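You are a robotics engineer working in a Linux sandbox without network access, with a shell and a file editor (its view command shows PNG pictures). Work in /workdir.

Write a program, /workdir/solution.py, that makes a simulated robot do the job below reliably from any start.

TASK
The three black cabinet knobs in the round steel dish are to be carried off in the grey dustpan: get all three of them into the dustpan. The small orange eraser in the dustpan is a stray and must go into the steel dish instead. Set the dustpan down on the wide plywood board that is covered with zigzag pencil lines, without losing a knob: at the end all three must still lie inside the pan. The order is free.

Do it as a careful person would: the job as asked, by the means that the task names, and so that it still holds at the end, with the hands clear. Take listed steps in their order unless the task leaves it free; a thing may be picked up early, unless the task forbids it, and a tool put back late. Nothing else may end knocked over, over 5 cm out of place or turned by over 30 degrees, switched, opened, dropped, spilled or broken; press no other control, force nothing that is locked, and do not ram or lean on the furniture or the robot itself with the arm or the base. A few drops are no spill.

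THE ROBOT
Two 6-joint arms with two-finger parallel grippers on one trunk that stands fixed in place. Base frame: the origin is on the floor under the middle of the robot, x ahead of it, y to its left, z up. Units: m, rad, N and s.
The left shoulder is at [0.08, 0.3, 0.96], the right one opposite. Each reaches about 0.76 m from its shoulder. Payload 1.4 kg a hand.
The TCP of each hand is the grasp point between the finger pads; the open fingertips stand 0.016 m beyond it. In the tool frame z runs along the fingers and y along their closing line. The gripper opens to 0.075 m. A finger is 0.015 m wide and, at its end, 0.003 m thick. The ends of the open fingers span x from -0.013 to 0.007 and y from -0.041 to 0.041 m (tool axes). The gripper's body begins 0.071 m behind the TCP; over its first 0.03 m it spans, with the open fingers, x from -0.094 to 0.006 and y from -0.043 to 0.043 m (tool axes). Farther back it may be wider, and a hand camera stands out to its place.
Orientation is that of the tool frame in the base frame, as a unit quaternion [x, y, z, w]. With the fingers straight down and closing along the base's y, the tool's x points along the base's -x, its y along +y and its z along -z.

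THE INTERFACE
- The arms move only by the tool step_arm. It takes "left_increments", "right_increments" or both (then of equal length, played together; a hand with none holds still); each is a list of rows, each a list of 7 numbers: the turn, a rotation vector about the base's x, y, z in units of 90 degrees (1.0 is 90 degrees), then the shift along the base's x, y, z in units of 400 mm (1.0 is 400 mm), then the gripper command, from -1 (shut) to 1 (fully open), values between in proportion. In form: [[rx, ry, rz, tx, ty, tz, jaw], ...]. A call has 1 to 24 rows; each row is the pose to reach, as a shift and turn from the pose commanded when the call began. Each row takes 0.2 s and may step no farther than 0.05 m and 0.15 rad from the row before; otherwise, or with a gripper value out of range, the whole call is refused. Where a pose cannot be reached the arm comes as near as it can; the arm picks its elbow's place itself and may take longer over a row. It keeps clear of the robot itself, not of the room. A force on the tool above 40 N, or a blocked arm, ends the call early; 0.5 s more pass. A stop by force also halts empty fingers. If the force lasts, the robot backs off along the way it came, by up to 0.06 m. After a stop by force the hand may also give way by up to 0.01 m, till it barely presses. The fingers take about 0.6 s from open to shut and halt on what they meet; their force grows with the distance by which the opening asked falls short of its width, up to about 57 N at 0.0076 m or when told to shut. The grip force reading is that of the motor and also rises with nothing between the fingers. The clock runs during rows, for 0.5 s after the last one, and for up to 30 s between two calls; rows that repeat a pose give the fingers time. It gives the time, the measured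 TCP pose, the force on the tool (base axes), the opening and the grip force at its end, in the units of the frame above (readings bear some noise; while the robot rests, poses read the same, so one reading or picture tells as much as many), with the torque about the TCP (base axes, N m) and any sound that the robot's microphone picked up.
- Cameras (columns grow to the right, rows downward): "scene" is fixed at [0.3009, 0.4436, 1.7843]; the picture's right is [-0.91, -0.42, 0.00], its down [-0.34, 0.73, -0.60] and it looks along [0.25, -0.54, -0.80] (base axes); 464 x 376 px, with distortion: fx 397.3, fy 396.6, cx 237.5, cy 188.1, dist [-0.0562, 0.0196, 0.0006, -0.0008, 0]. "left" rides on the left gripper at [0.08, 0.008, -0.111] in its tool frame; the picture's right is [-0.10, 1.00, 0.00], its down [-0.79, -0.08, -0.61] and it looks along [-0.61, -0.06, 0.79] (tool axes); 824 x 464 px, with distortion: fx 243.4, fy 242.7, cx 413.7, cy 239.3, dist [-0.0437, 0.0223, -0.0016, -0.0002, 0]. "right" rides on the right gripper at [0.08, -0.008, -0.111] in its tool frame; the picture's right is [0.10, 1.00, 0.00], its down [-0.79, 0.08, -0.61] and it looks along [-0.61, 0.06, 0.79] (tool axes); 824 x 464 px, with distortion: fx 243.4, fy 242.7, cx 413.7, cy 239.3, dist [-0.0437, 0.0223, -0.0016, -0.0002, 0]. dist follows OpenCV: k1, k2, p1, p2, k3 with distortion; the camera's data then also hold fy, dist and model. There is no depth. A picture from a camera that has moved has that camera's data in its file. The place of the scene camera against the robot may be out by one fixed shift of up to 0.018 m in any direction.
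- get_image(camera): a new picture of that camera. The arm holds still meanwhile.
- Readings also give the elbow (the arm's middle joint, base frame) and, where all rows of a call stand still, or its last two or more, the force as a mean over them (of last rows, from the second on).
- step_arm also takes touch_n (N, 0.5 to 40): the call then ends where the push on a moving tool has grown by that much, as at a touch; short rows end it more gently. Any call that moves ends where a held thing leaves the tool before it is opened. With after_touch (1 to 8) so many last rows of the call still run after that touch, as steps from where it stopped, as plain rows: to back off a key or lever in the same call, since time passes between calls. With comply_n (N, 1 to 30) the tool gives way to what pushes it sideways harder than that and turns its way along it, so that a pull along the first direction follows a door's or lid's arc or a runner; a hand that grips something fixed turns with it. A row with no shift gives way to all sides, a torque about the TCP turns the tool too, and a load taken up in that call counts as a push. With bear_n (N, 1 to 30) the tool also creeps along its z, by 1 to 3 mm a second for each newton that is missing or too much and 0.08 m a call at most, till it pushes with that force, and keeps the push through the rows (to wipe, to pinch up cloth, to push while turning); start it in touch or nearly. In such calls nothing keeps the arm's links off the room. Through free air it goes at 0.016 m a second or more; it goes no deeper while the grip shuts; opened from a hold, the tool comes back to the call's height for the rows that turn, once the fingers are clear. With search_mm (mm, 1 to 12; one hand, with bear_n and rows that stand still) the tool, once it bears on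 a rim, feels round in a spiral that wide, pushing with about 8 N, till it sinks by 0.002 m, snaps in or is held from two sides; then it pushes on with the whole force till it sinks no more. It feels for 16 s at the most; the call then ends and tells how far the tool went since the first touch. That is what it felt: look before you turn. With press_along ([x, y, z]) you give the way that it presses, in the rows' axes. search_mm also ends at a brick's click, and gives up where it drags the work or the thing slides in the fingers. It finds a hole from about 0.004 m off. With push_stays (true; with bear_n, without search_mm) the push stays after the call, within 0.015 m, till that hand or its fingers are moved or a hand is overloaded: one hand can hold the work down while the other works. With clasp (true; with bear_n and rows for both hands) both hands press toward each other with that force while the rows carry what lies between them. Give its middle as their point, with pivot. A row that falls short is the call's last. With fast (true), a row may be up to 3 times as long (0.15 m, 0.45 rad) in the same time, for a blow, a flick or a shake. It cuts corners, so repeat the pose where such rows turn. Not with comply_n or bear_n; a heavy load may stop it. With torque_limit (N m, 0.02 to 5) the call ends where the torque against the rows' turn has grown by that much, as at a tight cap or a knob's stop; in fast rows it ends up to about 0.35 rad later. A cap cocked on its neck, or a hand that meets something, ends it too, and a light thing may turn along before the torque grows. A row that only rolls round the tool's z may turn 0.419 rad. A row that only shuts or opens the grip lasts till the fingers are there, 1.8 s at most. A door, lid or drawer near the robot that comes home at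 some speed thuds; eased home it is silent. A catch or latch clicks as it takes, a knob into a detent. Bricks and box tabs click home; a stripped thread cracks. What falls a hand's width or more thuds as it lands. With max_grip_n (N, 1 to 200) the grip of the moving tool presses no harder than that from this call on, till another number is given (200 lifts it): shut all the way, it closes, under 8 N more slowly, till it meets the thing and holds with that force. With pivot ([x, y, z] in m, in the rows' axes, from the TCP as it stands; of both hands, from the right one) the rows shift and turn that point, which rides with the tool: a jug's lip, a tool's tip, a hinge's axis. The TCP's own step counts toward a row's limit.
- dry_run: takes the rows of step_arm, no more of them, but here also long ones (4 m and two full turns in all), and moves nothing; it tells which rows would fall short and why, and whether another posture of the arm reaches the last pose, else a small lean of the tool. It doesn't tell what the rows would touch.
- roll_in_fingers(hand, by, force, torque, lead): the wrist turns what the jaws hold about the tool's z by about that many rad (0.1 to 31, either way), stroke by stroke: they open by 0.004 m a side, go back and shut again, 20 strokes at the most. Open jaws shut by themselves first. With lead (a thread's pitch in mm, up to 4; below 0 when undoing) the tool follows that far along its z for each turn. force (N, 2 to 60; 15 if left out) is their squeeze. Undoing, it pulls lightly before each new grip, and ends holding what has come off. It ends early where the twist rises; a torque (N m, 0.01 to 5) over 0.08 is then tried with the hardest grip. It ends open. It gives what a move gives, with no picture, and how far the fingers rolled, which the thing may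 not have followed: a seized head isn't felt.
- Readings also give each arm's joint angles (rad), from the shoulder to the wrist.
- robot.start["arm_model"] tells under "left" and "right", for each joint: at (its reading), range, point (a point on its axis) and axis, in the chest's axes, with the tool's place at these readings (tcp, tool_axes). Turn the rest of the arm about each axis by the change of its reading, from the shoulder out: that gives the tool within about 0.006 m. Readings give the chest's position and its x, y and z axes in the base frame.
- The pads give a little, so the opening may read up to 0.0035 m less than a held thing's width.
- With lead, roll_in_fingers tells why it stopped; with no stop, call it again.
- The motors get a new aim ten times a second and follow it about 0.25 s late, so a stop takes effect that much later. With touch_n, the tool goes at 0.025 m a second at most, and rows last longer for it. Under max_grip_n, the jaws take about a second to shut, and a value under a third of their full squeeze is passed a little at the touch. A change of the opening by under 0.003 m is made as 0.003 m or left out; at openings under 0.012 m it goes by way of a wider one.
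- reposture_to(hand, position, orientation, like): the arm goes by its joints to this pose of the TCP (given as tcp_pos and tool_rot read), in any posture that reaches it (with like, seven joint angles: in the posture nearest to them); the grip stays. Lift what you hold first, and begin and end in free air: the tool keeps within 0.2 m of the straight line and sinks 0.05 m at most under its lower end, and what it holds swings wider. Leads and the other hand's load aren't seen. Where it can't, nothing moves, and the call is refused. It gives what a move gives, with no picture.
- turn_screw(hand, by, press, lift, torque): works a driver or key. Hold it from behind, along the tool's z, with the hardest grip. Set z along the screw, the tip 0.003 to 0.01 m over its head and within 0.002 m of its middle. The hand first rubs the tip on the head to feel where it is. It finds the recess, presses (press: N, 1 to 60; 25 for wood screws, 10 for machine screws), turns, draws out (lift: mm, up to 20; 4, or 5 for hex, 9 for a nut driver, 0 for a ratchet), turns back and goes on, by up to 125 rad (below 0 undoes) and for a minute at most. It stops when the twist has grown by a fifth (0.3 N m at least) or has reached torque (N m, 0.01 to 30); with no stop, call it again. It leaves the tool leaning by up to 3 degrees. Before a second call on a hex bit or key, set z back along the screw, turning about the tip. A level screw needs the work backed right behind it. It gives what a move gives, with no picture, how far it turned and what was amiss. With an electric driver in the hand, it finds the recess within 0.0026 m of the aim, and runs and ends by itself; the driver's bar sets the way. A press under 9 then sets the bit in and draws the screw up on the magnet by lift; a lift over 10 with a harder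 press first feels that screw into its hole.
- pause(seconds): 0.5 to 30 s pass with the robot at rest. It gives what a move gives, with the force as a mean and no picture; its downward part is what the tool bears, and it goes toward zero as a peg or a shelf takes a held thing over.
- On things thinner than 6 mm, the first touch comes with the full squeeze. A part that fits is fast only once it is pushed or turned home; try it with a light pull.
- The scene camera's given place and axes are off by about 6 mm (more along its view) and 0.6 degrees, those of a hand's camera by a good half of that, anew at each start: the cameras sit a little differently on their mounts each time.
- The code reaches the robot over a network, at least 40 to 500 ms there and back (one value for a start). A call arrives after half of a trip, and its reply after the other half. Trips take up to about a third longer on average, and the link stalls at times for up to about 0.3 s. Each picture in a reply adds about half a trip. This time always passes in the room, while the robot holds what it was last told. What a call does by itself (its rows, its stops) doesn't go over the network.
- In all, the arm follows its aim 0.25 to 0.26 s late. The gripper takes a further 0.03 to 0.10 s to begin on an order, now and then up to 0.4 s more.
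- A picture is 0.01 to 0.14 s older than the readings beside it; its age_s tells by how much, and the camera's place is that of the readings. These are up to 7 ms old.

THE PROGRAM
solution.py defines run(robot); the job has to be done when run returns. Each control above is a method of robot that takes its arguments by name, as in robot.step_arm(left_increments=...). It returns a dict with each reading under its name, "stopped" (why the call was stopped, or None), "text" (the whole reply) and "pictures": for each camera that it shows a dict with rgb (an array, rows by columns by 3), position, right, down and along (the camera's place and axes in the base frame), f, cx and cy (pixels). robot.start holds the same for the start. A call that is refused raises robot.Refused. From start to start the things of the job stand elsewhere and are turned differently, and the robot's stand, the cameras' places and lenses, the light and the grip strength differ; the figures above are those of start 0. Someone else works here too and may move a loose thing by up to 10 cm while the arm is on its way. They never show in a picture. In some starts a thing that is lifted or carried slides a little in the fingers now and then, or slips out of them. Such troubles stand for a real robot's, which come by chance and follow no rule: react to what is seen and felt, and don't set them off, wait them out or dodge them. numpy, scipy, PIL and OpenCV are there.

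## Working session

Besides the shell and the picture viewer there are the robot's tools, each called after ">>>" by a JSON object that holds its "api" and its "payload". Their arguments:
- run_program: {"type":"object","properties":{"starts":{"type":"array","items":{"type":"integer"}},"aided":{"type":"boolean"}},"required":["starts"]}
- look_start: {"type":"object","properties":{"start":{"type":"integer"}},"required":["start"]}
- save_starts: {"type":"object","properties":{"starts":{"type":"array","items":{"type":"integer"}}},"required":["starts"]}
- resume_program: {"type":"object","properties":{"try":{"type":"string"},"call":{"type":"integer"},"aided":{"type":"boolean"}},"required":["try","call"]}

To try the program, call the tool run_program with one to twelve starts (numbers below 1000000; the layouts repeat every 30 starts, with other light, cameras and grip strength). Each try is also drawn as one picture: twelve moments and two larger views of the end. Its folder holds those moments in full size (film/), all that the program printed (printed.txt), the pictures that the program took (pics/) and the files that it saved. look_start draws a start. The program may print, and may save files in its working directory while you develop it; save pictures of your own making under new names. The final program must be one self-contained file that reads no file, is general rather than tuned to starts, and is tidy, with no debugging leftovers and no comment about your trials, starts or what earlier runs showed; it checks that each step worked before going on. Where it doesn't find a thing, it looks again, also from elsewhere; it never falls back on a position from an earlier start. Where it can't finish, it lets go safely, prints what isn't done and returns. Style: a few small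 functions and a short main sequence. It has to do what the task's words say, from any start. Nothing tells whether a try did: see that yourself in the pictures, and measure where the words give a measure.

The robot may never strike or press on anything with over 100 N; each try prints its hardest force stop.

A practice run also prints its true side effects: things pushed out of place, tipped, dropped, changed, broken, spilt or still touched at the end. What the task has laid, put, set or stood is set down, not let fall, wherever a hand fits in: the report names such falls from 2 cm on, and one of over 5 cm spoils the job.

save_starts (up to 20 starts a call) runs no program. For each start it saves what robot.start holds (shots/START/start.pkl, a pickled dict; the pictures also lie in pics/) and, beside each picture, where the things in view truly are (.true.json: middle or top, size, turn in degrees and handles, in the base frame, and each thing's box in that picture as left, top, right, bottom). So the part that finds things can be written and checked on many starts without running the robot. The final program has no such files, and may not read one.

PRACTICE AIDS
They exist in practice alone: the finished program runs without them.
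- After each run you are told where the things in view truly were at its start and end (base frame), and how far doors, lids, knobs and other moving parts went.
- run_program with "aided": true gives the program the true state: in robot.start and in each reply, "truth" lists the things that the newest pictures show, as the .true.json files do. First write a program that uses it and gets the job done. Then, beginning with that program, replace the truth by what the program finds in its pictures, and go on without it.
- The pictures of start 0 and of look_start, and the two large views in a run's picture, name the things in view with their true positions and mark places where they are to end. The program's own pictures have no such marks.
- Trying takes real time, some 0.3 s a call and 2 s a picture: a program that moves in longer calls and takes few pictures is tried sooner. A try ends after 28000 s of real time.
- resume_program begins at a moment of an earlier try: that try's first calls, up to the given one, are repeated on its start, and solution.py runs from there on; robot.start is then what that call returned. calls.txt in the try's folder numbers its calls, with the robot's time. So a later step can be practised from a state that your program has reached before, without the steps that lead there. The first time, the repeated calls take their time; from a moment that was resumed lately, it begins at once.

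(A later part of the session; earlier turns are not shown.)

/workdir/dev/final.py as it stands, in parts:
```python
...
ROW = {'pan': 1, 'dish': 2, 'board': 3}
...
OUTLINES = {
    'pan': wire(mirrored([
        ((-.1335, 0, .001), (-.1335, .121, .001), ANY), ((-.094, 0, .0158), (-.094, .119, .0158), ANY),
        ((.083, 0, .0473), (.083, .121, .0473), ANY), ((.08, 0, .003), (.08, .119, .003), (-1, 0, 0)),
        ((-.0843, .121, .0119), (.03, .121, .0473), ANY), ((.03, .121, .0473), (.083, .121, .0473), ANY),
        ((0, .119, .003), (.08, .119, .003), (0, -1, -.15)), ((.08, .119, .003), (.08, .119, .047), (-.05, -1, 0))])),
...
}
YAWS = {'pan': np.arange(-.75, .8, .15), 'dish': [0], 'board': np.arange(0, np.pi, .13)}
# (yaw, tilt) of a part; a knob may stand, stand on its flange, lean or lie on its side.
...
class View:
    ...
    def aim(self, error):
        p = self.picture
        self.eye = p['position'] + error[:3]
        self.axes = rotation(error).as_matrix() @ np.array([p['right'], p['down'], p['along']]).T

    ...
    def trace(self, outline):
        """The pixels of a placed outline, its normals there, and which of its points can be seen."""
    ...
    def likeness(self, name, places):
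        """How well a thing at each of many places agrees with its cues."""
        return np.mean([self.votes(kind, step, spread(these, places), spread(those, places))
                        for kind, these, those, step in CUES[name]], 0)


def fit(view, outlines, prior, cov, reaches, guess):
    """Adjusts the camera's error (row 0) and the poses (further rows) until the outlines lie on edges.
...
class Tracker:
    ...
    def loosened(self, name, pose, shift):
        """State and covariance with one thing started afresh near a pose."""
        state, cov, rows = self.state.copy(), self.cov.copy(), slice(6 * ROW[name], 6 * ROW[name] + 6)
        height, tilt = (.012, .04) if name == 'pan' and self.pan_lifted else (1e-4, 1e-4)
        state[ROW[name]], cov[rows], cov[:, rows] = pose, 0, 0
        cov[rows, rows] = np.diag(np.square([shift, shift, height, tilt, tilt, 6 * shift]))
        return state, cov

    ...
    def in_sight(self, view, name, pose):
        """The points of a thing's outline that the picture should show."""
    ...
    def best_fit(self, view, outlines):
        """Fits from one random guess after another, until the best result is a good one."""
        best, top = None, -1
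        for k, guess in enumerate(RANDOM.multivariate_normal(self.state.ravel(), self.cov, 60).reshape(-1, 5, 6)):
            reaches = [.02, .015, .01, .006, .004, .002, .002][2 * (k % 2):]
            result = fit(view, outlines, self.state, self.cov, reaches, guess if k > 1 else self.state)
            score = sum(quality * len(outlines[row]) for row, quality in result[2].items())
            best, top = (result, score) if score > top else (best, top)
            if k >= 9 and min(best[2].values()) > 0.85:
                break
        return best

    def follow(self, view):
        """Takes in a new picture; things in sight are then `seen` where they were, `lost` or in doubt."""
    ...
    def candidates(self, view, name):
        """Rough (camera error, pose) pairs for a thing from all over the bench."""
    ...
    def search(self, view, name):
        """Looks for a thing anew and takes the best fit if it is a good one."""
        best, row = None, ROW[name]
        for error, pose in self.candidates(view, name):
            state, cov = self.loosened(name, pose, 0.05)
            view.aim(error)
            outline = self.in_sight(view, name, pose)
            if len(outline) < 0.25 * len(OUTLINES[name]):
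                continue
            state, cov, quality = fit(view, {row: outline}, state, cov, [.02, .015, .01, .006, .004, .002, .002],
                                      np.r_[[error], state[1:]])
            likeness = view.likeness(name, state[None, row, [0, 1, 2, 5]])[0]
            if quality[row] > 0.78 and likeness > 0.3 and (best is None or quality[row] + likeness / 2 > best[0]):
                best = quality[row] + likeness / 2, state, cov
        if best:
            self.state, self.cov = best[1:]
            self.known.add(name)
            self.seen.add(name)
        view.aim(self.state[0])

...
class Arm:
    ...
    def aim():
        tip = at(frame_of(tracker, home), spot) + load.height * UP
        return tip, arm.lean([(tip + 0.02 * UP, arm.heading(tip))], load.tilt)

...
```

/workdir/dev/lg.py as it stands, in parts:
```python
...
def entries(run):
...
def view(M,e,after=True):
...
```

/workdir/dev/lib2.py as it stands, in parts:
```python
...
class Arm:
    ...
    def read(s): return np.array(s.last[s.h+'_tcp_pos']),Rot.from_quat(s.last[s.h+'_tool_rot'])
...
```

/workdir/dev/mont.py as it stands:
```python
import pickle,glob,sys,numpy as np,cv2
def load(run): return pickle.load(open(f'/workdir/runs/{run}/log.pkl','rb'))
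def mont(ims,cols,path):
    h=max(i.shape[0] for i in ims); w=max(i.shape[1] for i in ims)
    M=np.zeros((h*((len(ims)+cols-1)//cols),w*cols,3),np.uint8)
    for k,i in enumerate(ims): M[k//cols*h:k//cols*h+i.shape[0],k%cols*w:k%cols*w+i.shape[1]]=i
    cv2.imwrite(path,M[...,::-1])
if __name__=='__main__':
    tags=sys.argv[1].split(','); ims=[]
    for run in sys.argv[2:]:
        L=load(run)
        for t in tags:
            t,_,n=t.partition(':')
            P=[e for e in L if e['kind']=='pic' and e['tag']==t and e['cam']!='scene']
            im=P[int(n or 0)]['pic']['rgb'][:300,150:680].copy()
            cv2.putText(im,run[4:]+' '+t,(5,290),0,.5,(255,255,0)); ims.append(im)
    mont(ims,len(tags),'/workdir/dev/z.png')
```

```bash
cd /workdir; python - <<'E'
import re,glob,numpy as np
# natural moves of pan/dish/board before the right arm grips the pan
for p in ('006','008','011','015','021'):
  for d in sorted(glob.glob(f'runs/{p}_start*/trace.txt')):
    last={};c=0;out=[];gripped=False
    for l in open(d):
        m=re.match(r'(\d+) ',l)
        if m: c=int(m[1])
        if 'take_pan/grip' in l: gripped=True
        if 'TRUE' in l:
            for n,x,y in re.findall(r'(pan|dish|board|eraser) \[(-?\d+), (-?\d+), \d+\]',l):
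                q=np.array([int(x),int(y)])
                if n in last and np.hypot(*(q-last[n]))>20 and not (n=='pan' and gripped) and n!='eraser': out.append((c,n,(q-last[n]).tolist()))
                last[n]=q
    if out: print(d,out[:4])
E
```

```text
runs/008_start9/trace.txt [(38, 'pan', [-11, 18]), (139, 'pan', [-79, -139]), (141, 'pan', [-254, 419])]
```

```bash
cd /workdir; python - <<'E'
s=open('dev/final.py').read()
old=s[s.index("        best, row = None, ROW[name]\n"):s.index("            self.known.add(name)")]
new='''        best, top, row = None, 1.15, ROW[name]
        for error, pose in self.candidates(view, name):
            state, cov = self.loosened(name, pose, 0.05)
            view.aim(error)
            outline = self.in_sight(view, name, pose)
            share = len(outline) / len(OUTLINES[name])
            if share < 0.25:
                continue
            state, cov, quality = fit(view, {row: outline}, state, cov, REACHES, np.r_[[error], state[1:]])
            merit = quality[row] + view.likeness(name, state[None, row, [0, 1, 2, 5]])[0] / 2 + share / 5
            if quality[row] > LEAST_FIT[name] and merit > top:
                best, top = (state, cov), merit
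        if best:
            self.state, self.cov = best
'''
s=s.replace(old,new)
s=s.replace('''            reaches = [.02, .015, .01, .006, .004, .002, .002][2 * (k % 2):]
            result = fit(view, outlines, self.state, self.cov, reaches, guess if k > 1 else self.state)
''','''            result = fit(view, outlines, self.state, self.cov, REACHES[2 * (k % 2):], guess if k > 1 else self.state)
''')
s=s.replace('''YAWS = {''','''REACHES = [.02, .015, .01, .006, .004, .002, .002]      # how far an outline seeks its edges, round by round
LEAST_FIT = {'pan': .8, 'dish': .78, 'board': .72}      # the share of it that must then have found one
YAWS = {''')
open('dev/final.py','w').write(s)
E
awk 'length>120' dev/final.py; cd dev; cat > t37.py <<'E'
# replay every logged search with the current code
from lg import *
import final as M, re
def truth(e,name):
    q=e['T'][name][0]; p=np.array(q['centre'][:2])
    if name=='pan': a=np.radians(q['yaw']-180); p=p-.038*np.array([np.cos(a),np.sin(a)])
    return p
n=0
for run in sys.argv[1:]:
    try: L={e['call']:e for e in entries(run)}
    except Exception as x: continue
    S={}
    for l in open(f'/workdir/runs/{run}/trace.txt'):
        m=re.match(r'(\d+) ',l)
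        if m: c=int(m[1])
        if 'SEARCH' in l: S.setdefault(c,[]).append((l.split()[1],l.split()[2]=='True'))
    for c,names in S.items():
        e=L[c]; v,t=view(M,e,after=False)
        if t.cov.shape!=(30,30) or not e['T']: continue
        t.follow(v)
        for name,was in names:
            t.seen.discard(name); t.search(v,name); ok=name in t.seen; n+=1
            d=np.hypot(*(t[name][:2]-truth(e,name))) if name in e['T'] else -1
            if ok!=was or not ok or d>.035: print(run,c,name,'was',was,'now',ok,'err %.3f'%d,'lifted',t.pan_lifted)
print(n)
E
export OMP_NUM_THREADS=1 OPENBLAS_NUM_THREADS=1; R=($(ls -d ../runs/0{10,11,12,13,14,15,16,17,18,19,20,21}_start* 2>/dev/null | sed 's/.*runs\///')); h=$((${#R[@]}/2)); (timeout 560 python t37.py ${R[@]:0:$h} > o1.txt & timeout 560 python t37.py ${R[@]:$h} > o2.txt; wait); cat o1.txt o2.txt
```

```text
144
021_start2 132 board was False now True err 0.018 lifted False
021_start2 134 board was False now True err 0.011 lifted False
178
```

```bash
cd /workdir; cp dev/final.py dev/final_v8.py; cat dev/final.py dev/wrap.py > solution.py
```

```text
(no output)
```

>>> {"api": "run_program", "payload": {"starts": [200,201,202,203,204,205,206,207,208,209,210,211]}}

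```text
start 200: the program ran to its end; ended at 196 s after 176 calls; force stops 0; side effects: none; picture: runs/022_start200/film.png
truly, at the start (base frame, m): cabinet knob middle [0.54, 0.265, 0.926], turned 0.0 degrees; dustpan middle [0.598, 0.03, 0.932], turned -180.0 degrees; cabinet knob middle [0.54, 0.215, 0.926], turned 0.0 degrees; eraser middle [0.6, 0.1, 0.909], turned 0.0 degrees; steel parts dish middle [0.565, 0.24, 0.921], turned 0.0 degrees; cabinet knob middle [0.59, 0.24, 0.926], turned 0.0 degrees; dustpan top [0.56, 0.03, 0.905], turned -180.0 degrees; penciled shelf panel middle [0.591, -0.326, 0.909], turned 74.0 degrees; second nail middle [0.798, -0.134, 0.958], slid to 0.0 (shut 0.0, open 0.026)
truly, at the end (base frame, m): cabinet knob middle [0.542, -0.375, 0.934], turned -14.0 degrees; dustpan middle [0.609, -0.34, 0.95], turned 162.0 degrees; cabinet knob middle [0.592, -0.364, 0.934], turned -82.0 degrees; eraser middle [0.571, 0.237, 0.92], turned -7.0 degrees; steel parts dish middle [0.565, 0.24, 0.921], turned 0.0 degrees; cabinet knob middle [0.593, -0.315, 0.934], turned -38.0 degrees; dustpan top [0.573, -0.328, 0.923], turned 162.0 degrees; penciled shelf panel middle [0.591, -0.326, 0.909], turned 74.0 degrees; vise handle middle [0.417, 0.75, 0.946], turned to -0.0 degrees (shut 0.0, open 360.0); vise jaw middle [0.526, 0.75, 0.961], slid to 0.05 (shut 0.0, open 0.08)
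truly, parts that move: second nail slides from 0 (shut) to 26 (open) mm: 0 at the start, 0 to 0 on the way, 0 at the end; second cleat screw slides from 0 (shut) to 24 (open) mm: 0 at the start, 0 to 0 on the way, 0 at the end; first cleat screw slides from 0 (shut) to 24 (open) mm: 0 at the start, 0 to 0 on the way, 0 at the end; first nail slides from 0 (shut) to 26 (open) mm: 0 at the start, 0 to 0 on the way, 0 at the end; cordless drill chuck turns from 0 (shut) to 360 (open) degrees: 0 at the start, 0 to 0 on the way, 0 at the end; cordless drill trigger slides from 0 (shut) to 8 (open) mm: -0 at the start, -0 to -0 on the way, -0 at the end; cordless drill direction switch slides from -4 (shut) to 4 (open) mm: 4 at the start, 4 to 4 on the way, 4 at the end; vise handle turns from 0 (shut) to 360 (open) degrees: -0 at the start, -0 to -0 on the way, -0 at the end
calls 176 real 317s lost 0 picks 4 backs 0 searches 4 far 0

start 201: the program ran to its end; ended at 240 s after 186 calls; force stops 0; side effects: none; picture: runs/022_start201/film.png
truly, at the start (base frame, m): cabinet knob middle [0.59, 0.315, 0.926], turned 0.0 degrees; dustpan middle [0.648, 0.08, 0.932], turned -180.0 degrees; cabinet knob middle [0.59, 0.265, 0.926], turned 0.0 degrees; eraser middle [0.65, 0.15, 0.909], turned 0.0 degrees; steel parts dish middle [0.615, 0.29, 0.921], turned 0.0 degrees; cabinet knob middle [0.64, 0.29, 0.926], turned 0.0 degrees; dustpan top [0.61, 0.08, 0.905], turned -180.0 degrees; penciled shelf panel middle [0.669, -0.257, 0.909], turned -94.0 degrees
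truly, at the end (base frame, m): cabinet knob middle [0.649, -0.236, 0.934], turned -6.0 degrees; dustpan middle [0.691, -0.271, 0.95], turned 163.0 degrees; cabinet knob middle [0.608, -0.297, 0.934], turned -74.0 degrees; eraser middle [0.615, 0.291, 0.92], turned 0.0 degrees; steel parts dish middle [0.615, 0.29, 0.921], turned 0.0 degrees; cabinet knob middle [0.642, -0.184, 0.934], turned -32.0 degrees; dustpan top [0.655, -0.26, 0.923], turned 163.0 degrees; penciled shelf panel middle [0.669, -0.257, 0.909], turned -94.0 degrees
truly, parts that move: second cleat screw slides from 0 (shut) to 24 (open) mm: 0 at the start, 0 to 0 on the way, 0 at the end; first cleat screw slides from 0 (shut) to 24 (open) mm: 0 at the start, 0 to 0 on the way, 0 at the end; first nail slides from 0 (shut) to 26 (open) mm: 0 at the start, 0 to 0 on the way, 0 at the end; second nail slides from 0 (shut) to 26 (open) mm: 0 at the start, 0 to 0 on the way, 0 at the end; cordless drill chuck turns from 0 (shut) to 360 (open) degrees: 0 at the start, 0 to 0 on the way, 0 at the end
calls 186 real 360s lost 0 picks 4 backs 0 searches 4 far 0

start 202: the program ran to its end; ended at 184 s after 181 calls; force stops 0; side effects: none; picture: runs/022_start202/film.png
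truly, at the start (base frame, m): cabinet knob middle [0.54, 0.265, 0.926], turned 0.0 degrees; dustpan middle [0.598, 0.03, 0.932], turned -180.0 degrees; cabinet knob middle [0.54, 0.215, 0.926], turned 0.0 degrees; eraser middle [0.6, 0.1, 0.909], turned 0.0 degrees; steel parts dish middle [0.565, 0.24, 0.921], turned 0.0 degrees; cabinet knob middle [0.59, 0.24, 0.926], turned 0.0 degrees; dustpan top [0.56, 0.03, 0.905], turned -180.0 degrees; penciled shelf panel middle [0.635, -0.395, 0.909], turned -19.0 degrees; second nail middle [0.798, -0.134, 0.958], slid to 0.0 (shut 0.0, open 0.026)
truly, at the end (base frame, m): cabinet knob middle [0.632, -0.403, 0.934], turned 0.0 degrees; dustpan middle [0.655, -0.408, 0.95], turned 162.0 degrees; cabinet knob middle [0.594, -0.442, 0.934], turned -84.0 degrees; eraser middle [0.568, 0.24, 0.92], turned -6.0 degrees; steel parts dish middle [0.565, 0.24, 0.921], turned 0.0 degrees; cabinet knob middle [0.581, -0.396, 0.935], turned -54.0 degrees; dustpan top [0.619, -0.396, 0.923], turned 162.0 degrees; penciled shelf panel middle [0.635, -0.395, 0.909], turned -19.0 degrees; vise jaw middle [0.526, 0.75, 0.961], slid to 0.05 (shut 0.0, open 0.08); first cleat screw middle [0.825, 0.273, 0.945], slid to 0.0 (shut 0.0, open 0.024)
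truly, parts that move: second nail slides from 0 (shut) to 26 (open) mm: 0 at the start, 0 to 0 on the way, 0 at the end; second cleat screw slides from 0 (shut) to 24 (open) mm: 0 at the start, 0 to 0 on the way, 0 at the end; first cleat screw slides from 0 (shut) to 24 (open) mm: 0 at the start, 0 to 0 on the way, 0 at the end; first nail slides from 0 (shut) to 26 (open) mm: 0 at the start, 0 to 0 on the way, 0 at the end; cordless drill chuck turns from 0 (shut) to 360 (open) degrees: 0 at the start, 0 to 0 on the way, 0 at the end; cordless drill trigger slides from 0 (shut) to 8 (open) mm: -0 at the start, -0 to -0 on the way, -0 at the end; vise handle turns from 0 (shut) to 360 (open) degrees: -0 at the start, -0 to -0 on the way, -0 at the end; vise jaw slides from 0 (shut) to 80 (open) mm: 50 at the start, 50 to 50 on the way, 50 at the end
calls 181 real 338s lost 0 picks 4 backs 0 searches 4 far 0

start 203: the program ran to its end; ended at 261 s after 214 calls; force stops 0; side effects: none; picture: runs/022_start203/film.png
truly, at the start (base frame, m): cabinet knob middle [0.54, 0.265, 0.926], turned 0.0 degrees; dustpan middle [0.598, 0.03, 0.932], turned -180.0 degrees; cabinet knob middle [0.54, 0.215, 0.926], turned 0.0 degrees; eraser middle [0.6, 0.1, 0.909], turned 0.0 degrees; steel parts dish middle [0.565, 0.24, 0.921], turned 0.0 degrees; cabinet knob middle [0.59, 0.24, 0.926], turned 0.0 degrees; dustpan top [0.56, 0.03, 0.905], turned -180.0 degrees; penciled shelf panel middle [0.657, -0.358, 0.909], turned -13.0 degrees; second nail middle [0.798, -0.134, 0.958], slid to 0.0 (shut 0.0, open 0.026)
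truly, at the end (base frame, m): cabinet knob middle [0.61, -0.34, 0.935], turned -50.0 degrees; dustpan middle [0.679, -0.372, 0.95], turned 162.0 degrees; cabinet knob middle [0.639, -0.38, 0.934], turned -79.0 degrees; eraser middle [0.568, 0.238, 0.92], turned -6.0 degrees; steel parts dish middle [0.565, 0.24, 0.921], turned 0.0 degrees; cabinet knob middle [0.597, -0.414, 0.934], turned -59.0 degrees; dustpan top [0.643, -0.36, 0.923], turned 162.0 degrees; penciled shelf panel middle [0.657, -0.358, 0.909], turned -13.0 degrees; vise jaw middle [0.526, 0.75, 0.961], slid to 0.05 (shut 0.0, open 0.08)
truly, parts that move: second nail slides from 0 (shut) to 26 (open) mm: 0 at the start, 0 to 0 on the way, 0 at the end; second cleat screw slides from 0 (shut) to 24 (open) mm: 0 at the start, 0 to 0 on the way, 0 at the end; first cleat screw slides from 0 (shut) to 24 (open) mm: 0 at the start, 0 to 0 on the way, 0 at the end; first nail slides from 0 (shut) to 26 (open) mm: 0 at the start, 0 to 0 on the way, 0 at the end; cordless drill chuck turns from 0 (shut) to 360 (open) degrees: 0 at the start, 0 to 0 on the way, 0 at the end; vise jaw slides from 0 (shut) to 80 (open) mm: 50 at the start, 50 to 50 on the way, 50 at the end
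The knob slipped out of the fingers.
The knob slipped out of the fingers.
calls 214 real 418s lost 0 picks 6 backs 0 searches 4 far 0

start 204: the program ran to its end; ended at 266 s after 183 calls; force stops 0; side effects: none; picture: runs/022_start204/film.png
truly, at the start (base frame, m): cabinet knob middle [0.59, 0.315, 0.926], turned 0.0 degrees; dustpan middle [0.648, 0.08, 0.932], turned -180.0 degrees; cabinet knob middle [0.59, 0.265, 0.926], turned 0.0 degrees; eraser middle [0.65, 0.15, 0.909], turned 0.0 degrees; steel parts dish middle [0.615, 0.29, 0.921], turned 0.0 degrees; cabinet knob middle [0.64, 0.29, 0.926], turned 0.0 degrees; dustpan top [0.61, 0.08, 0.905], turned -180.0 degrees; penciled shelf panel middle [0.634, -0.328, 0.909], turned 75.0 degrees
truly, at the end (base frame, m): cabinet knob middle [0.575, -0.369, 0.934], turned -13.0 degrees; dustpan middle [0.658, -0.343, 0.95], turned 162.0 degrees; cabinet knob middle [0.629, -0.324, 0.934], turned -67.0 degrees; eraser middle [0.617, 0.292, 0.92], turned 0.0 degrees; steel parts dish middle [0.615, 0.29, 0.921], turned 0.0 degrees; cabinet knob middle [0.594, -0.281, 0.935], turned -37.0 degrees; dustpan top [0.622, -0.331, 0.923], turned 162.0 degrees; penciled shelf panel middle [0.634, -0.328, 0.909], turned 75.0 degrees
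truly, parts that move: cordless drill chuck turns from 0 (shut) to 360 (open) degrees: 0 at the start, 0 to 0 on the way, 0 at the end; first cleat screw slides from 0 (shut) to 24 (open) mm: 0 at the start, 0 to 0 on the way, 0 at the end; second cleat screw slides from 0 (shut) to 24 (open) mm: 0 at the start, 0 to 0 on the way, 0 at the end; first nail slides from 0 (shut) to 26 (open) mm: 0 at the start, 0 to 0 on the way, 0 at the end; second nail slides from 0 (shut) to 26 (open) mm: 0 at the start, 0 to 0 on the way, 0 at the end; cordless drill trigger slides from 0 (shut) to 8 (open) mm: -0 at the start, -0 to -0 on the way, -0 at the end
calls 183 real 372s lost 0 picks 4 backs 0 searches 4 far 0

start 205: the program ran to its end; ended at 233 s after 179 calls; force stops 0; side effects: none; picture: runs/022_start205/film.png
truly, at the start (base frame, m): cabinet knob middle [0.54, 0.215, 0.926], turned 0.0 degrees; dustpan middle [0.598, -0.02, 0.932], turned -180.0 degrees; cabinet knob middle [0.54, 0.165, 0.926], turned 0.0 degrees; eraser middle [0.6, 0.05, 0.909], turned 0.0 degrees; steel parts dish middle [0.565, 0.19, 0.921], turned 0.0 degrees; cabinet knob middle [0.59, 0.19, 0.926], turned 0.0 degrees; dustpan top [0.56, -0.02, 0.905], turned -180.0 degrees; penciled shelf panel middle [0.567, -0.372, 0.909], turned -89.0 degrees; second nail middle [0.798, -0.184, 0.958], slid to 0.0 (shut 0.0, open 0.026); vise jaw middle [0.526, 0.7, 0.961], slid to 0.05 (shut 0.0, open 0.08); first cleat screw middle [0.825, 0.223, 0.945], slid to 0.0 (shut 0.0, open 0.024); trim strip middle [0.795, -0.124, 0.941], turned -87.0 degrees; cleat middle [0.819, 0.153, 0.927], turned -95.0 degrees
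truly, at the end (base frame, m): cabinet knob middle [0.501, -0.405, 0.935], turned -11.0 degrees; dustpan middle [0.587, -0.386, 0.95], turned 162.0 degrees; cabinet knob middle [0.575, -0.454, 0.934], turned -76.0 degrees; eraser middle [0.57, 0.185, 0.92], turned -13.0 degrees; steel parts dish middle [0.565, 0.19, 0.921], turned 0.0 degrees; cabinet knob middle [0.528, -0.316, 0.935], turned -37.0 degrees; dustpan top [0.551, -0.375, 0.923], turned 162.0 degrees; penciled shelf panel middle [0.567, -0.372, 0.909], turned -89.0 degrees; second nail middle [0.798, -0.184, 0.958], slid to 0.0 (shut 0.0, open 0.026); cordless drill chuck middle [0.848, 0.46, 1.102], turned to 0.0 degrees (shut 0.0, open 360.0); trim strip middle [0.795, -0.124, 0.941], turned -87.0 degrees
truly, parts that move: second nail slides from 0 (shut) to 26 (open) mm: 0 at the start, 0 to 0 on the way, 0 at the end; vise jaw slides from 0 (shut) to 80 (open) mm: 50 at the start, 50 to 50 on the way, 50 at the end; first cleat screw slides from 0 (shut) to 24 (open) mm: 0 at the start, 0 to 0 on the way, 0 at the end; second cleat screw slides from 0 (shut) to 24 (open) mm: 0 at the start, 0 to 0 on the way, 0 at the end; first nail slides from 0 (shut) to 26 (open) mm: 0 at the start, 0 to 0 on the way, 0 at the end; cordless drill chuck turns from 0 (shut) to 360 (open) degrees: 0 at the start, 0 to 0 on the way, 0 at the end
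calls 179 real 334s lost 0 picks 4 backs 0 searches 4 far 0

start 206: the program ran to its end; ended at 209 s after 174 calls; force stops 0; side effects: none; picture: runs/022_start206/film.png
truly, at the start (base frame, m): cabinet knob middle [0.54, 0.265, 0.926], turned 0.0 degrees; dustpan middle [0.598, 0.03, 0.932], turned -180.0 degrees; cabinet knob middle [0.54, 0.215, 0.926], turned 0.0 degrees; eraser middle [0.6, 0.1, 0.909], turned 0.0 degrees; steel parts dish middle [0.565, 0.24, 0.921], turned 0.0 degrees; cabinet knob middle [0.59, 0.24, 0.926], turned 0.0 degrees; dustpan top [0.56, 0.03, 0.905], turned -180.0 degrees; penciled shelf panel middle [0.57, -0.277, 0.909], turned 80.0 degrees; second nail middle [0.798, -0.134, 0.958], slid to 0.0 (shut 0.0, open 0.026)
truly, at the end (base frame, m): cabinet knob middle [0.584, -0.279, 0.934], turned -6.0 degrees; dustpan middle [0.591, -0.29, 0.95], turned 161.0 degrees; cabinet knob middle [0.54, -0.327, 0.934], turned -93.0 degrees; eraser middle [0.569, 0.238, 0.92], turned -6.0 degrees; steel parts dish middle [0.565, 0.24, 0.921], turned 0.0 degrees; cabinet knob middle [0.513, -0.286, 0.935], turned -44.0 degrees; dustpan top [0.555, -0.278, 0.923], turned 161.0 degrees; penciled shelf panel middle [0.57, -0.277, 0.909], turned 80.0 degrees; vise handle middle [0.417, 0.75, 0.946], turned to -0.0 degrees (shut 0.0, open 360.0); vise jaw middle [0.526, 0.75, 0.961], slid to 0.05 (shut 0.0, open 0.08)
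truly, parts that move: second nail slides from 0 (shut) to 26 (open) mm: 0 at the start, 0 to 0 on the way, 0 at the end; second cleat screw slides from 0 (shut) to 24 (open) mm: 0 at the start, 0 to 0 on the way, 0 at the end; first cleat screw slides from 0 (shut) to 24 (open) mm: 0 at the start, 0 to 0 on the way, 0 at the end; first nail slides from 0 (shut) to 26 (open) mm: 0 at the start, 0 to 0 on the way, 0 at the end; cordless drill chuck turns from 0 (shut) to 360 (open) degrees: 0 at the start, 0 to 0 on the way, 0 at the end; cordless drill trigger slides from 0 (shut) to 8 (open) mm: -0 at the start, -0 to -0 on the way, -0 at the end; cordless drill direction switch slides from -4 (shut) to 4 (open) mm: 4 at the start, 4 to 4 on the way, 4 at the end; vise handle turns from 0 (shut) to 360 (open) degrees: -0 at the start, -0 to -0 on the way, -0 at the end
calls 174 real 323s lost 0 picks 4 backs 0 searches 5 far 0

start 207: the program ran to its end; ended at 193 s after 179 calls; force stops 0; side effects: none; picture: runs/022_start207/film.png
truly, at the start (base frame, m): cabinet knob middle [0.54, 0.265, 0.926], turned 0.0 degrees; dustpan middle [0.598, 0.03, 0.932], turned -180.0 degrees; cabinet knob middle [0.54, 0.215, 0.926], turned 0.0 degrees; eraser middle [0.6, 0.1, 0.909], turned 0.0 degrees; steel parts dish middle [0.565, 0.24, 0.921], turned 0.0 degrees; cabinet knob middle [0.59, 0.24, 0.926], turned 0.0 degrees; dustpan top [0.56, 0.03, 0.905], turned -180.0 degrees; penciled shelf panel middle [0.634, -0.341, 0.909], turned 15.0 degrees; second nail middle [0.798, -0.134, 0.958], slid to 0.0 (shut 0.0, open 0.026)
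truly, at the end (base frame, m): cabinet knob middle [0.647, -0.35, 0.934], turned 2.0 degrees; dustpan middle [0.651, -0.35, 0.95], turned 163.0 degrees; cabinet knob middle [0.611, -0.394, 0.934], turned -83.0 degrees; eraser middle [0.568, 0.242, 0.92], turned -5.0 degrees; steel parts dish middle [0.565, 0.24, 0.921], turned 0.0 degrees; cabinet knob middle [0.563, -0.383, 0.935], turned -45.0 degrees; dustpan top [0.614, -0.339, 0.923], turned 163.0 degrees; penciled shelf panel middle [0.634, -0.341, 0.909], turned 15.0 degrees; vise handle middle [0.417, 0.75, 0.946], turned to -0.0 degrees (shut 0.0, open 360.0); vise jaw middle [0.526, 0.75, 0.961], slid to 0.05 (shut 0.0, open 0.08)
truly, parts that move: second nail slides from 0 (shut) to 26 (open) mm: 0 at the start, 0 to 0 on the way, 0 at the end; second cleat screw slides from 0 (shut) to 24 (open) mm: 0 at the start, 0 to 0 on the way, 0 at the end; first cleat screw slides from 0 (shut) to 24 (open) mm: 0 at the start, 0 to 0 on the way, 0 at the end; first nail slides from 0 (shut) to 26 (open) mm: 0 at the start, 0 to 0 on the way, 0 at the end; cordless drill chuck turns from 0 (shut) to 360 (open) degrees: 0 at the start, 0 to 0 on the way, 0 at the end; cordless drill trigger slides from 0 (shut) to 8 (open) mm: -0 at the start, -0 to -0 on the way, -0 at the end; vise jaw slides from 0 (shut) to 80 (open) mm: 50 at the start, 50 to 50 on the way, 50 at the end; vise handle turns from 0 (shut) to 360 (open) degrees: -0 at the start, -0 to -0 on the way, -0 at the end
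calls 179 real 346s lost 0 picks 4 backs 0 searches 4 far 0

start 208: the program ran to its end; ended at 212 s after 179 calls; force stops 0; side effects: none; picture: runs/022_start208/film.png
truly, at the start (base frame, m): cabinet knob middle [0.54, 0.265, 0.926], turned 0.0 degrees; dustpan middle [0.598, 0.03, 0.932], turned -180.0 degrees; cabinet knob middle [0.54, 0.215, 0.926], turned 0.0 degrees; eraser middle [0.6, 0.1, 0.909], turned 0.0 degrees; steel parts dish middle [0.565, 0.24, 0.921], turned 0.0 degrees; cabinet knob middle [0.59, 0.24, 0.926], turned 0.0 degrees; dustpan top [0.56, 0.03, 0.905], turned -180.0 degrees; penciled shelf panel middle [0.654, -0.349, 0.909], turned 168.0 degrees; second nail middle [0.798, -0.134, 0.958], slid to 0.0 (shut 0.0, open 0.026)
truly, at the end (base frame, m): cabinet knob middle [0.661, -0.34, 0.934], turned -6.0 degrees; dustpan middle [0.676, -0.366, 0.95], turned 162.0 degrees; cabinet knob middle [0.616, -0.389, 0.934], turned -81.0 degrees; eraser middle [0.57, 0.238, 0.92], turned -6.0 degrees; steel parts dish middle [0.565, 0.24, 0.921], turned 0.0 degrees; cabinet knob middle [0.61, -0.331, 0.934], turned -50.0 degrees; dustpan top [0.64, -0.354, 0.923], turned 162.0 degrees; penciled shelf panel middle [0.654, -0.349, 0.909], turned 167.0 degrees; vise handle middle [0.417, 0.75, 0.946], turned to -0.0 degrees (shut 0.0, open 360.0); vise jaw middle [0.526, 0.75, 0.961], slid to 0.05 (shut 0.0, open 0.08)
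truly, parts that move: second nail slides from 0 (shut) to 26 (open) mm: 0 at the start, 0 to 0 on the way, 0 at the end; second cleat screw slides from 0 (shut) to 24 (open) mm: 0 at the start, 0 to 0 on the way, 0 at the end; first cleat screw slides from 0 (shut) to 24 (open) mm: 0 at the start, 0 to 0 on the way, 0 at the end; first nail slides from 0 (shut) to 26 (open) mm: 0 at the start, 0 to 0 on the way, 0 at the end; cordless drill chuck turns from 0 (shut) to 360 (open) degrees: 0 at the start, 0 to 0 on the way, 0 at the end; cordless drill trigger slides from 0 (shut) to 8 (open) mm: -0 at the start, -0 to -0 on the way, -0 at the end; vise handle turns from 0 (shut) to 360 (open) degrees: -0 at the start, -0 to -0 on the way, -0 at the end; vise jaw slides from 0 (shut) to 80 (open) mm: 50 at the start, 50 to 50 on the way, 50 at the end
calls 179 real 337s lost 1 picks 4 backs 0 searches 4 far 2

start 209: the program ran to its end; ended at 225 s after 187 calls; force stops 0; side effects: none; picture: runs/022_start209/film.png
truly, at the start (base frame, m): cabinet knob middle [0.54, 0.215, 0.926], turned 0.0 degrees; dustpan middle [0.598, -0.02, 0.932], turned -180.0 degrees; cabinet knob middle [0.54, 0.165, 0.926], turned 0.0 degrees; eraser middle [0.6, 0.05, 0.909], turned 0.0 degrees; steel parts dish middle [0.565, 0.19, 0.921], turned 0.0 degrees; cabinet knob middle [0.59, 0.19, 0.926], turned 0.0 degrees; dustpan top [0.56, -0.02, 0.905], turned -180.0 degrees; penciled shelf panel middle [0.637, -0.309, 0.909], turned -89.0 degrees; second nail middle [0.798, -0.184, 0.958], slid to 0.0 (shut 0.0, open 0.026); vise jaw middle [0.526, 0.7, 0.961], slid to 0.05 (shut 0.0, open 0.08); trim strip middle [0.795, -0.124, 0.941], turned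 -87.0 degrees; first cleat screw middle [0.825, 0.223, 0.945], slid to 0.0 (shut 0.0, open 0.024); pine batten middle [0.807, -0.12, 0.919], turned -94.0 degrees
truly, at the end (base frame, m): cabinet knob middle [0.624, -0.279, 0.934], turned -19.0 degrees; dustpan middle [0.657, -0.321, 0.95], turned 163.0 degrees; cabinet knob middle [0.591, -0.323, 0.934], turned -79.0 degrees; eraser middle [0.565, 0.188, 0.92], turned -12.0 degrees; steel parts dish middle [0.565, 0.19, 0.921], turned 0.0 degrees; cabinet knob middle [0.604, -0.23, 0.935], turned -34.0 degrees; dustpan top [0.62, -0.31, 0.923], turned 163.0 degrees; penciled shelf panel middle [0.637, -0.309, 0.909], turned -89.0 degrees; vise jaw middle [0.526, 0.7, 0.961], slid to 0.05 (shut 0.0, open 0.08)
truly, parts that move: second nail slides from 0 (shut) to 26 (open) mm: 0 at the start, 0 to 0 on the way, 0 at the end; vise jaw slides from 0 (shut) to 80 (open) mm: 50 at the start, 50 to 50 on the way, 50 at the end; first cleat screw slides from 0 (shut) to 24 (open) mm: 0 at the start, 0 to 0 on the way, 0 at the end; second cleat screw slides from 0 (shut) to 24 (open) mm: 0 at the start, 0 to 0 on the way, 0 at the end; first nail slides from 0 (shut) to 26 (open) mm: 0 at the start, 0 to 0 on the way, 0 at the end; cordless drill chuck turns from 0 (shut) to 360 (open) degrees: 0 at the start, 0 to 0 on the way, 0 at the end; cordless drill trigger slides from 0 (shut) to 8 (open) mm: -0 at the start, -0 to -0 on the way, -0 at the end; cordless drill direction switch slides from -4 (shut) to 4 (open) mm: 4 at the start, 4 to 4 on the way, 4 at the end
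calls 187 real 341s lost 0 picks 4 backs 0 searches 4 far 0

start 210: the program ran to its end; ended at 243 s after 178 calls; force stops 0; side effects: none; picture: runs/022_start210/film.png
truly, at the start (base frame, m): cabinet knob middle [0.54, 0.265, 0.926], turned 0.0 degrees; dustpan middle [0.598, 0.03, 0.932], turned -180.0 degrees; cabinet knob middle [0.54, 0.215, 0.926], turned 0.0 degrees; eraser middle [0.6, 0.1, 0.909], turned 0.0 degrees; steel parts dish middle [0.565, 0.24, 0.921], turned 0.0 degrees; cabinet knob middle [0.59, 0.24, 0.926], turned 0.0 degrees; dustpan top [0.56, 0.03, 0.905], turned -180.0 degrees; penciled shelf panel middle [0.598, -0.389, 0.909], turned -70.0 degrees; second nail middle [0.798, -0.134, 0.958], slid to 0.0 (shut 0.0, open 0.026)
truly, at the end (base frame, m): cabinet knob middle [0.622, -0.383, 0.934], turned -4.0 degrees; dustpan middle [0.617, -0.401, 0.95], turned 163.0 degrees; cabinet knob middle [0.58, -0.44, 0.934], turned -92.0 degrees; eraser middle [0.57, 0.238, 0.92], turned -7.0 degrees; steel parts dish middle [0.565, 0.24, 0.921], turned 0.0 degrees; cabinet knob middle [0.527, -0.423, 0.935], turned -45.0 degrees; dustpan top [0.581, -0.389, 0.923], turned 163.0 degrees; penciled shelf panel middle [0.598, -0.389, 0.909], turned -70.0 degrees; vise jaw middle [0.526, 0.75, 0.961], slid to 0.05 (shut 0.0, open 0.08)
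truly, parts that move: second nail slides from 0 (shut) to 26 (open) mm: 0 at the start, 0 to 0 on the way, 0 at the end; second cleat screw slides from 0 (shut) to 24 (open) mm: 0 at the start, 0 to 0 on the way, 0 at the end; first cleat screw slides from 0 (shut) to 24 (open) mm: 0 at the start, 0 to 0 on the way, 0 at the end; first nail slides from 0 (shut) to 26 (open) mm: 0 at the start, 0 to 0 on the way, 0 at the end; cordless drill chuck turns from 0 (shut) to 360 (open) degrees: 0 at the start, 0 to 0 on the way, 0 at the end; cordless drill trigger slides from 0 (shut) to 8 (open) mm: -0 at the start, -0 to -0 on the way, -0 at the end; vise jaw slides from 0 (shut) to 80 (open) mm: 50 at the start, 50 to 50 on the way, 50 at the end
calls 178 real 355s lost 0 picks 4 backs 0 searches 4 far 0

start 211: the program ran to its end; ended at 183 s after 181 calls; force stops 0; side effects: none; picture: runs/022_start211/film.png
truly, at the start (base frame, m): cabinet knob middle [0.54, 0.215, 0.926], turned 0.0 degrees; dustpan middle [0.598, -0.02, 0.932], turned -180.0 degrees; cabinet knob middle [0.54, 0.165, 0.926], turned 0.0 degrees; eraser middle [0.6, 0.05, 0.909], turned 0.0 degrees; steel parts dish middle [0.565, 0.19, 0.921], turned 0.0 degrees; cabinet knob middle [0.59, 0.19, 0.926], turned 0.0 degrees; dustpan top [0.56, -0.02, 0.905], turned -180.0 degrees; penciled shelf panel middle [0.583, -0.418, 0.909], turned 95.0 degrees; vise handle middle [0.417, 0.7, 0.946], turned to -0.0 degrees (shut 0.0, open 360.0); second nail middle [0.798, -0.184, 0.958], slid to 0.0 (shut 0.0, open 0.026); vise jaw middle [0.526, 0.7, 0.961], slid to 0.05 (shut 0.0, open 0.08); trim strip middle [0.795, -0.124, 0.941], turned -87.0 degrees; first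 cleat screw middle [0.825, 0.223, 0.945], slid to 0.0 (shut 0.0, open 0.024); cleat middle [0.819, 0.153, 0.927], turned -95.0 degrees; pine batten middle [0.807, -0.12, 0.919], turned -94.0 degrees
truly, at the end (base frame, m): cabinet knob middle [0.596, -0.398, 0.934], turned -2.0 degrees; dustpan middle [0.6, -0.431, 0.95], turned 162.0 degrees; cabinet knob middle [0.538, -0.457, 0.934], turned -81.0 degrees; eraser middle [0.589, 0.182, 0.92], turned -14.0 degrees; steel parts dish middle [0.565, 0.19, 0.921], turned 0.0 degrees; cabinet knob middle [0.538, -0.4, 0.934], turned -40.0 degrees; dustpan top [0.564, -0.42, 0.923], turned 162.0 degrees; penciled shelf panel middle [0.583, -0.418, 0.909], turned 95.0 degrees; vise handle middle [0.417, 0.7, 0.946], turned to -0.0 degrees (shut 0.0, open 360.0); vise jaw middle [0.526, 0.7, 0.961], slid to 0.05 (shut 0.0, open 0.08); cordless drill chuck middle [0.848, 0.46, 1.102], turned to 0.0 degrees (shut 0.0, open 360.0)
truly, parts that move: vise handle turns from 0 (shut) to 360 (open) degrees: -0 at the start, -0 to -0 on the way, -0 at the end; second nail slides from 0 (shut) to 26 (open) mm: 0 at the start, 0 to 0 on the way, 0 at the end; vise jaw slides from 0 (shut) to 80 (open) mm: 50 at the start, 50 to 50 on the way, 50 at the end; first cleat screw slides from 0 (shut) to 24 (open) mm: 0 at the start, 0 to 0 on the way, 0 at the end; second cleat screw slides from 0 (shut) to 24 (open) mm: 0 at the start, 0 to 0 on the way, 0 at the end; first nail slides from 0 (shut) to 26 (open) mm: 0 at the start, 0 to 0 on the way, 0 at the end; cordless drill chuck turns from 0 (shut) to 360 (open) degrees: 0 at the start, 0 to 0 on the way, 0 at the end
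calls 181 real 328s lost 0 picks 4 backs 0 searches 4 far 2
```

View /workdir/runs/022_start203/film.png

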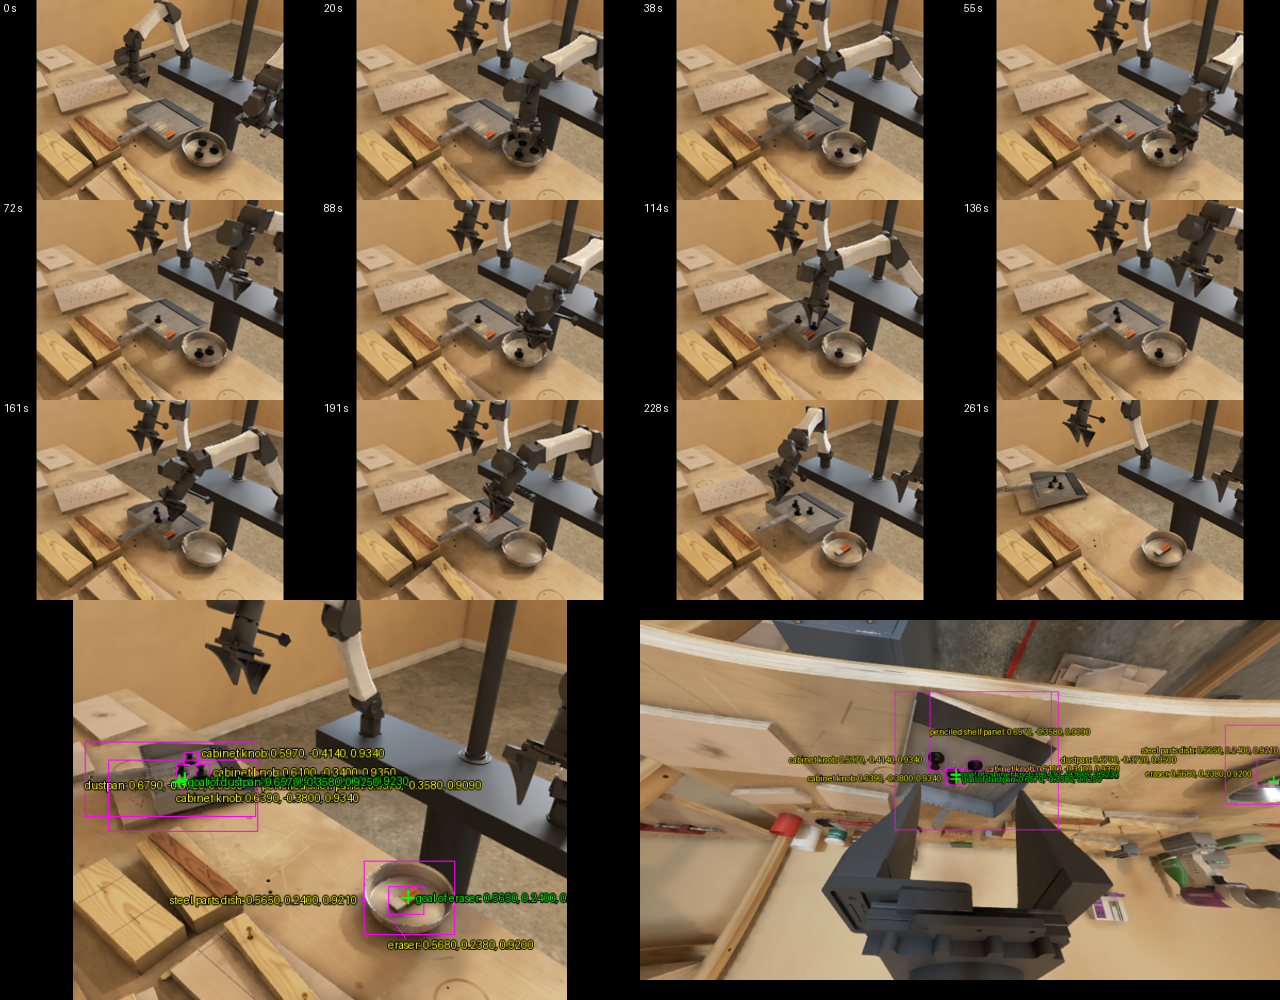

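```bash
cd /workdir; python dev/ev2.py 022 | sed 's/panz \[\] t 0//'; grep -E "!|out of reach" runs/022_start208/trace.txt runs/022_start211/trace.txt | cut -c1-260; ls runs/022_start203
```

```text
200 q 0.86  w299 w297 w297 w212 w028
201 q 0.82  w297 w297 w29 w212 w028
202 q 0.82  w297 w297 w297 w21 w027
203 q 0.79  w296 w296 55:EMPTY(put/cross_gap/travel) w296 74:EMPTY(put/cross_gap/travel) w296 w296 w207 w027
204 q 0.83  w296 w298 w298 w211 w027
205 q 0.83  w297 w297 w297 w211 147:low[0,0,-10] w026
206 q 0.83  w297 w294 w297 w211 w026
207 q 0.75  w296 w296 w296 w208 w028
208 q 0.63  w296 w296 w296 93:lost-dish w209 w027
209 q 0.81  w298 43:refind-k w298 w298 w211 w026
210 q 0.84  w298 w298 w298 w211 w027
211 q 0.79  w297 w297 w297 w211 w029
runs/022_start208/trace.txt:76 90s l survey/go_to_lookout d [-143, 160, 117] at [446, 213, 1089] [-10, 25] F [-5, 0, -7] Tx -0.03 w 0.0749 q4 0.83  ['left hand out of reach, approached as far as the arm can: row 9 (row 9: joint 4 at its end (1 is at the should
runs/022_start208/trace.txt:93    LOOK [{'D': (0.63, 18), 'P': (0.82, 135)}, {'P': (0.84, 135)}] err [-2, -4, 4] [-10, -23, 23] dish! [576, 249, 900] y-2 t0 pan [567, 44, 900] y0 t0 3.6s
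runs/022_start208/trace.txt:137 163s l survey/go_to_lookout d [-129, -26, 121] at [446, 222, 1092] [-8, 25] F [3, 1, 0] Tx -0.05 w 0.0749 q4 0.84  ['left hand out of reach, approached as far as the arm can: row 6 (row 6: joint 4 at its end (1 is at the shoulde
runs/022_start211/trace.txt:72 74s l put/release/grip d [0, 0, 0] at [543, -77, 914] [-38, 39] F [-1, 1, 0] Tx 0.02 w 0.0447 q4 0.96  ["left hand out of reach, approached as far as the arm can: row 1 (row 1: the arm can't take that pose from this posture; shor
runs/022_start211/trace.txt:136 136s l put/release/grip d [0, 0, 0] at [564, 173, 923] [-14, 35] F [-1, 1, 0] Tx 0.03 w 0.0363 q4 1.46  ["left hand out of reach, approached as far as the arm can: row 1 (row 1: the arm can't take that pose from this posture; sh
calls.txt
film
film.png
log2.pkl
pics
printed.txt
solution.py
trace.txt
```

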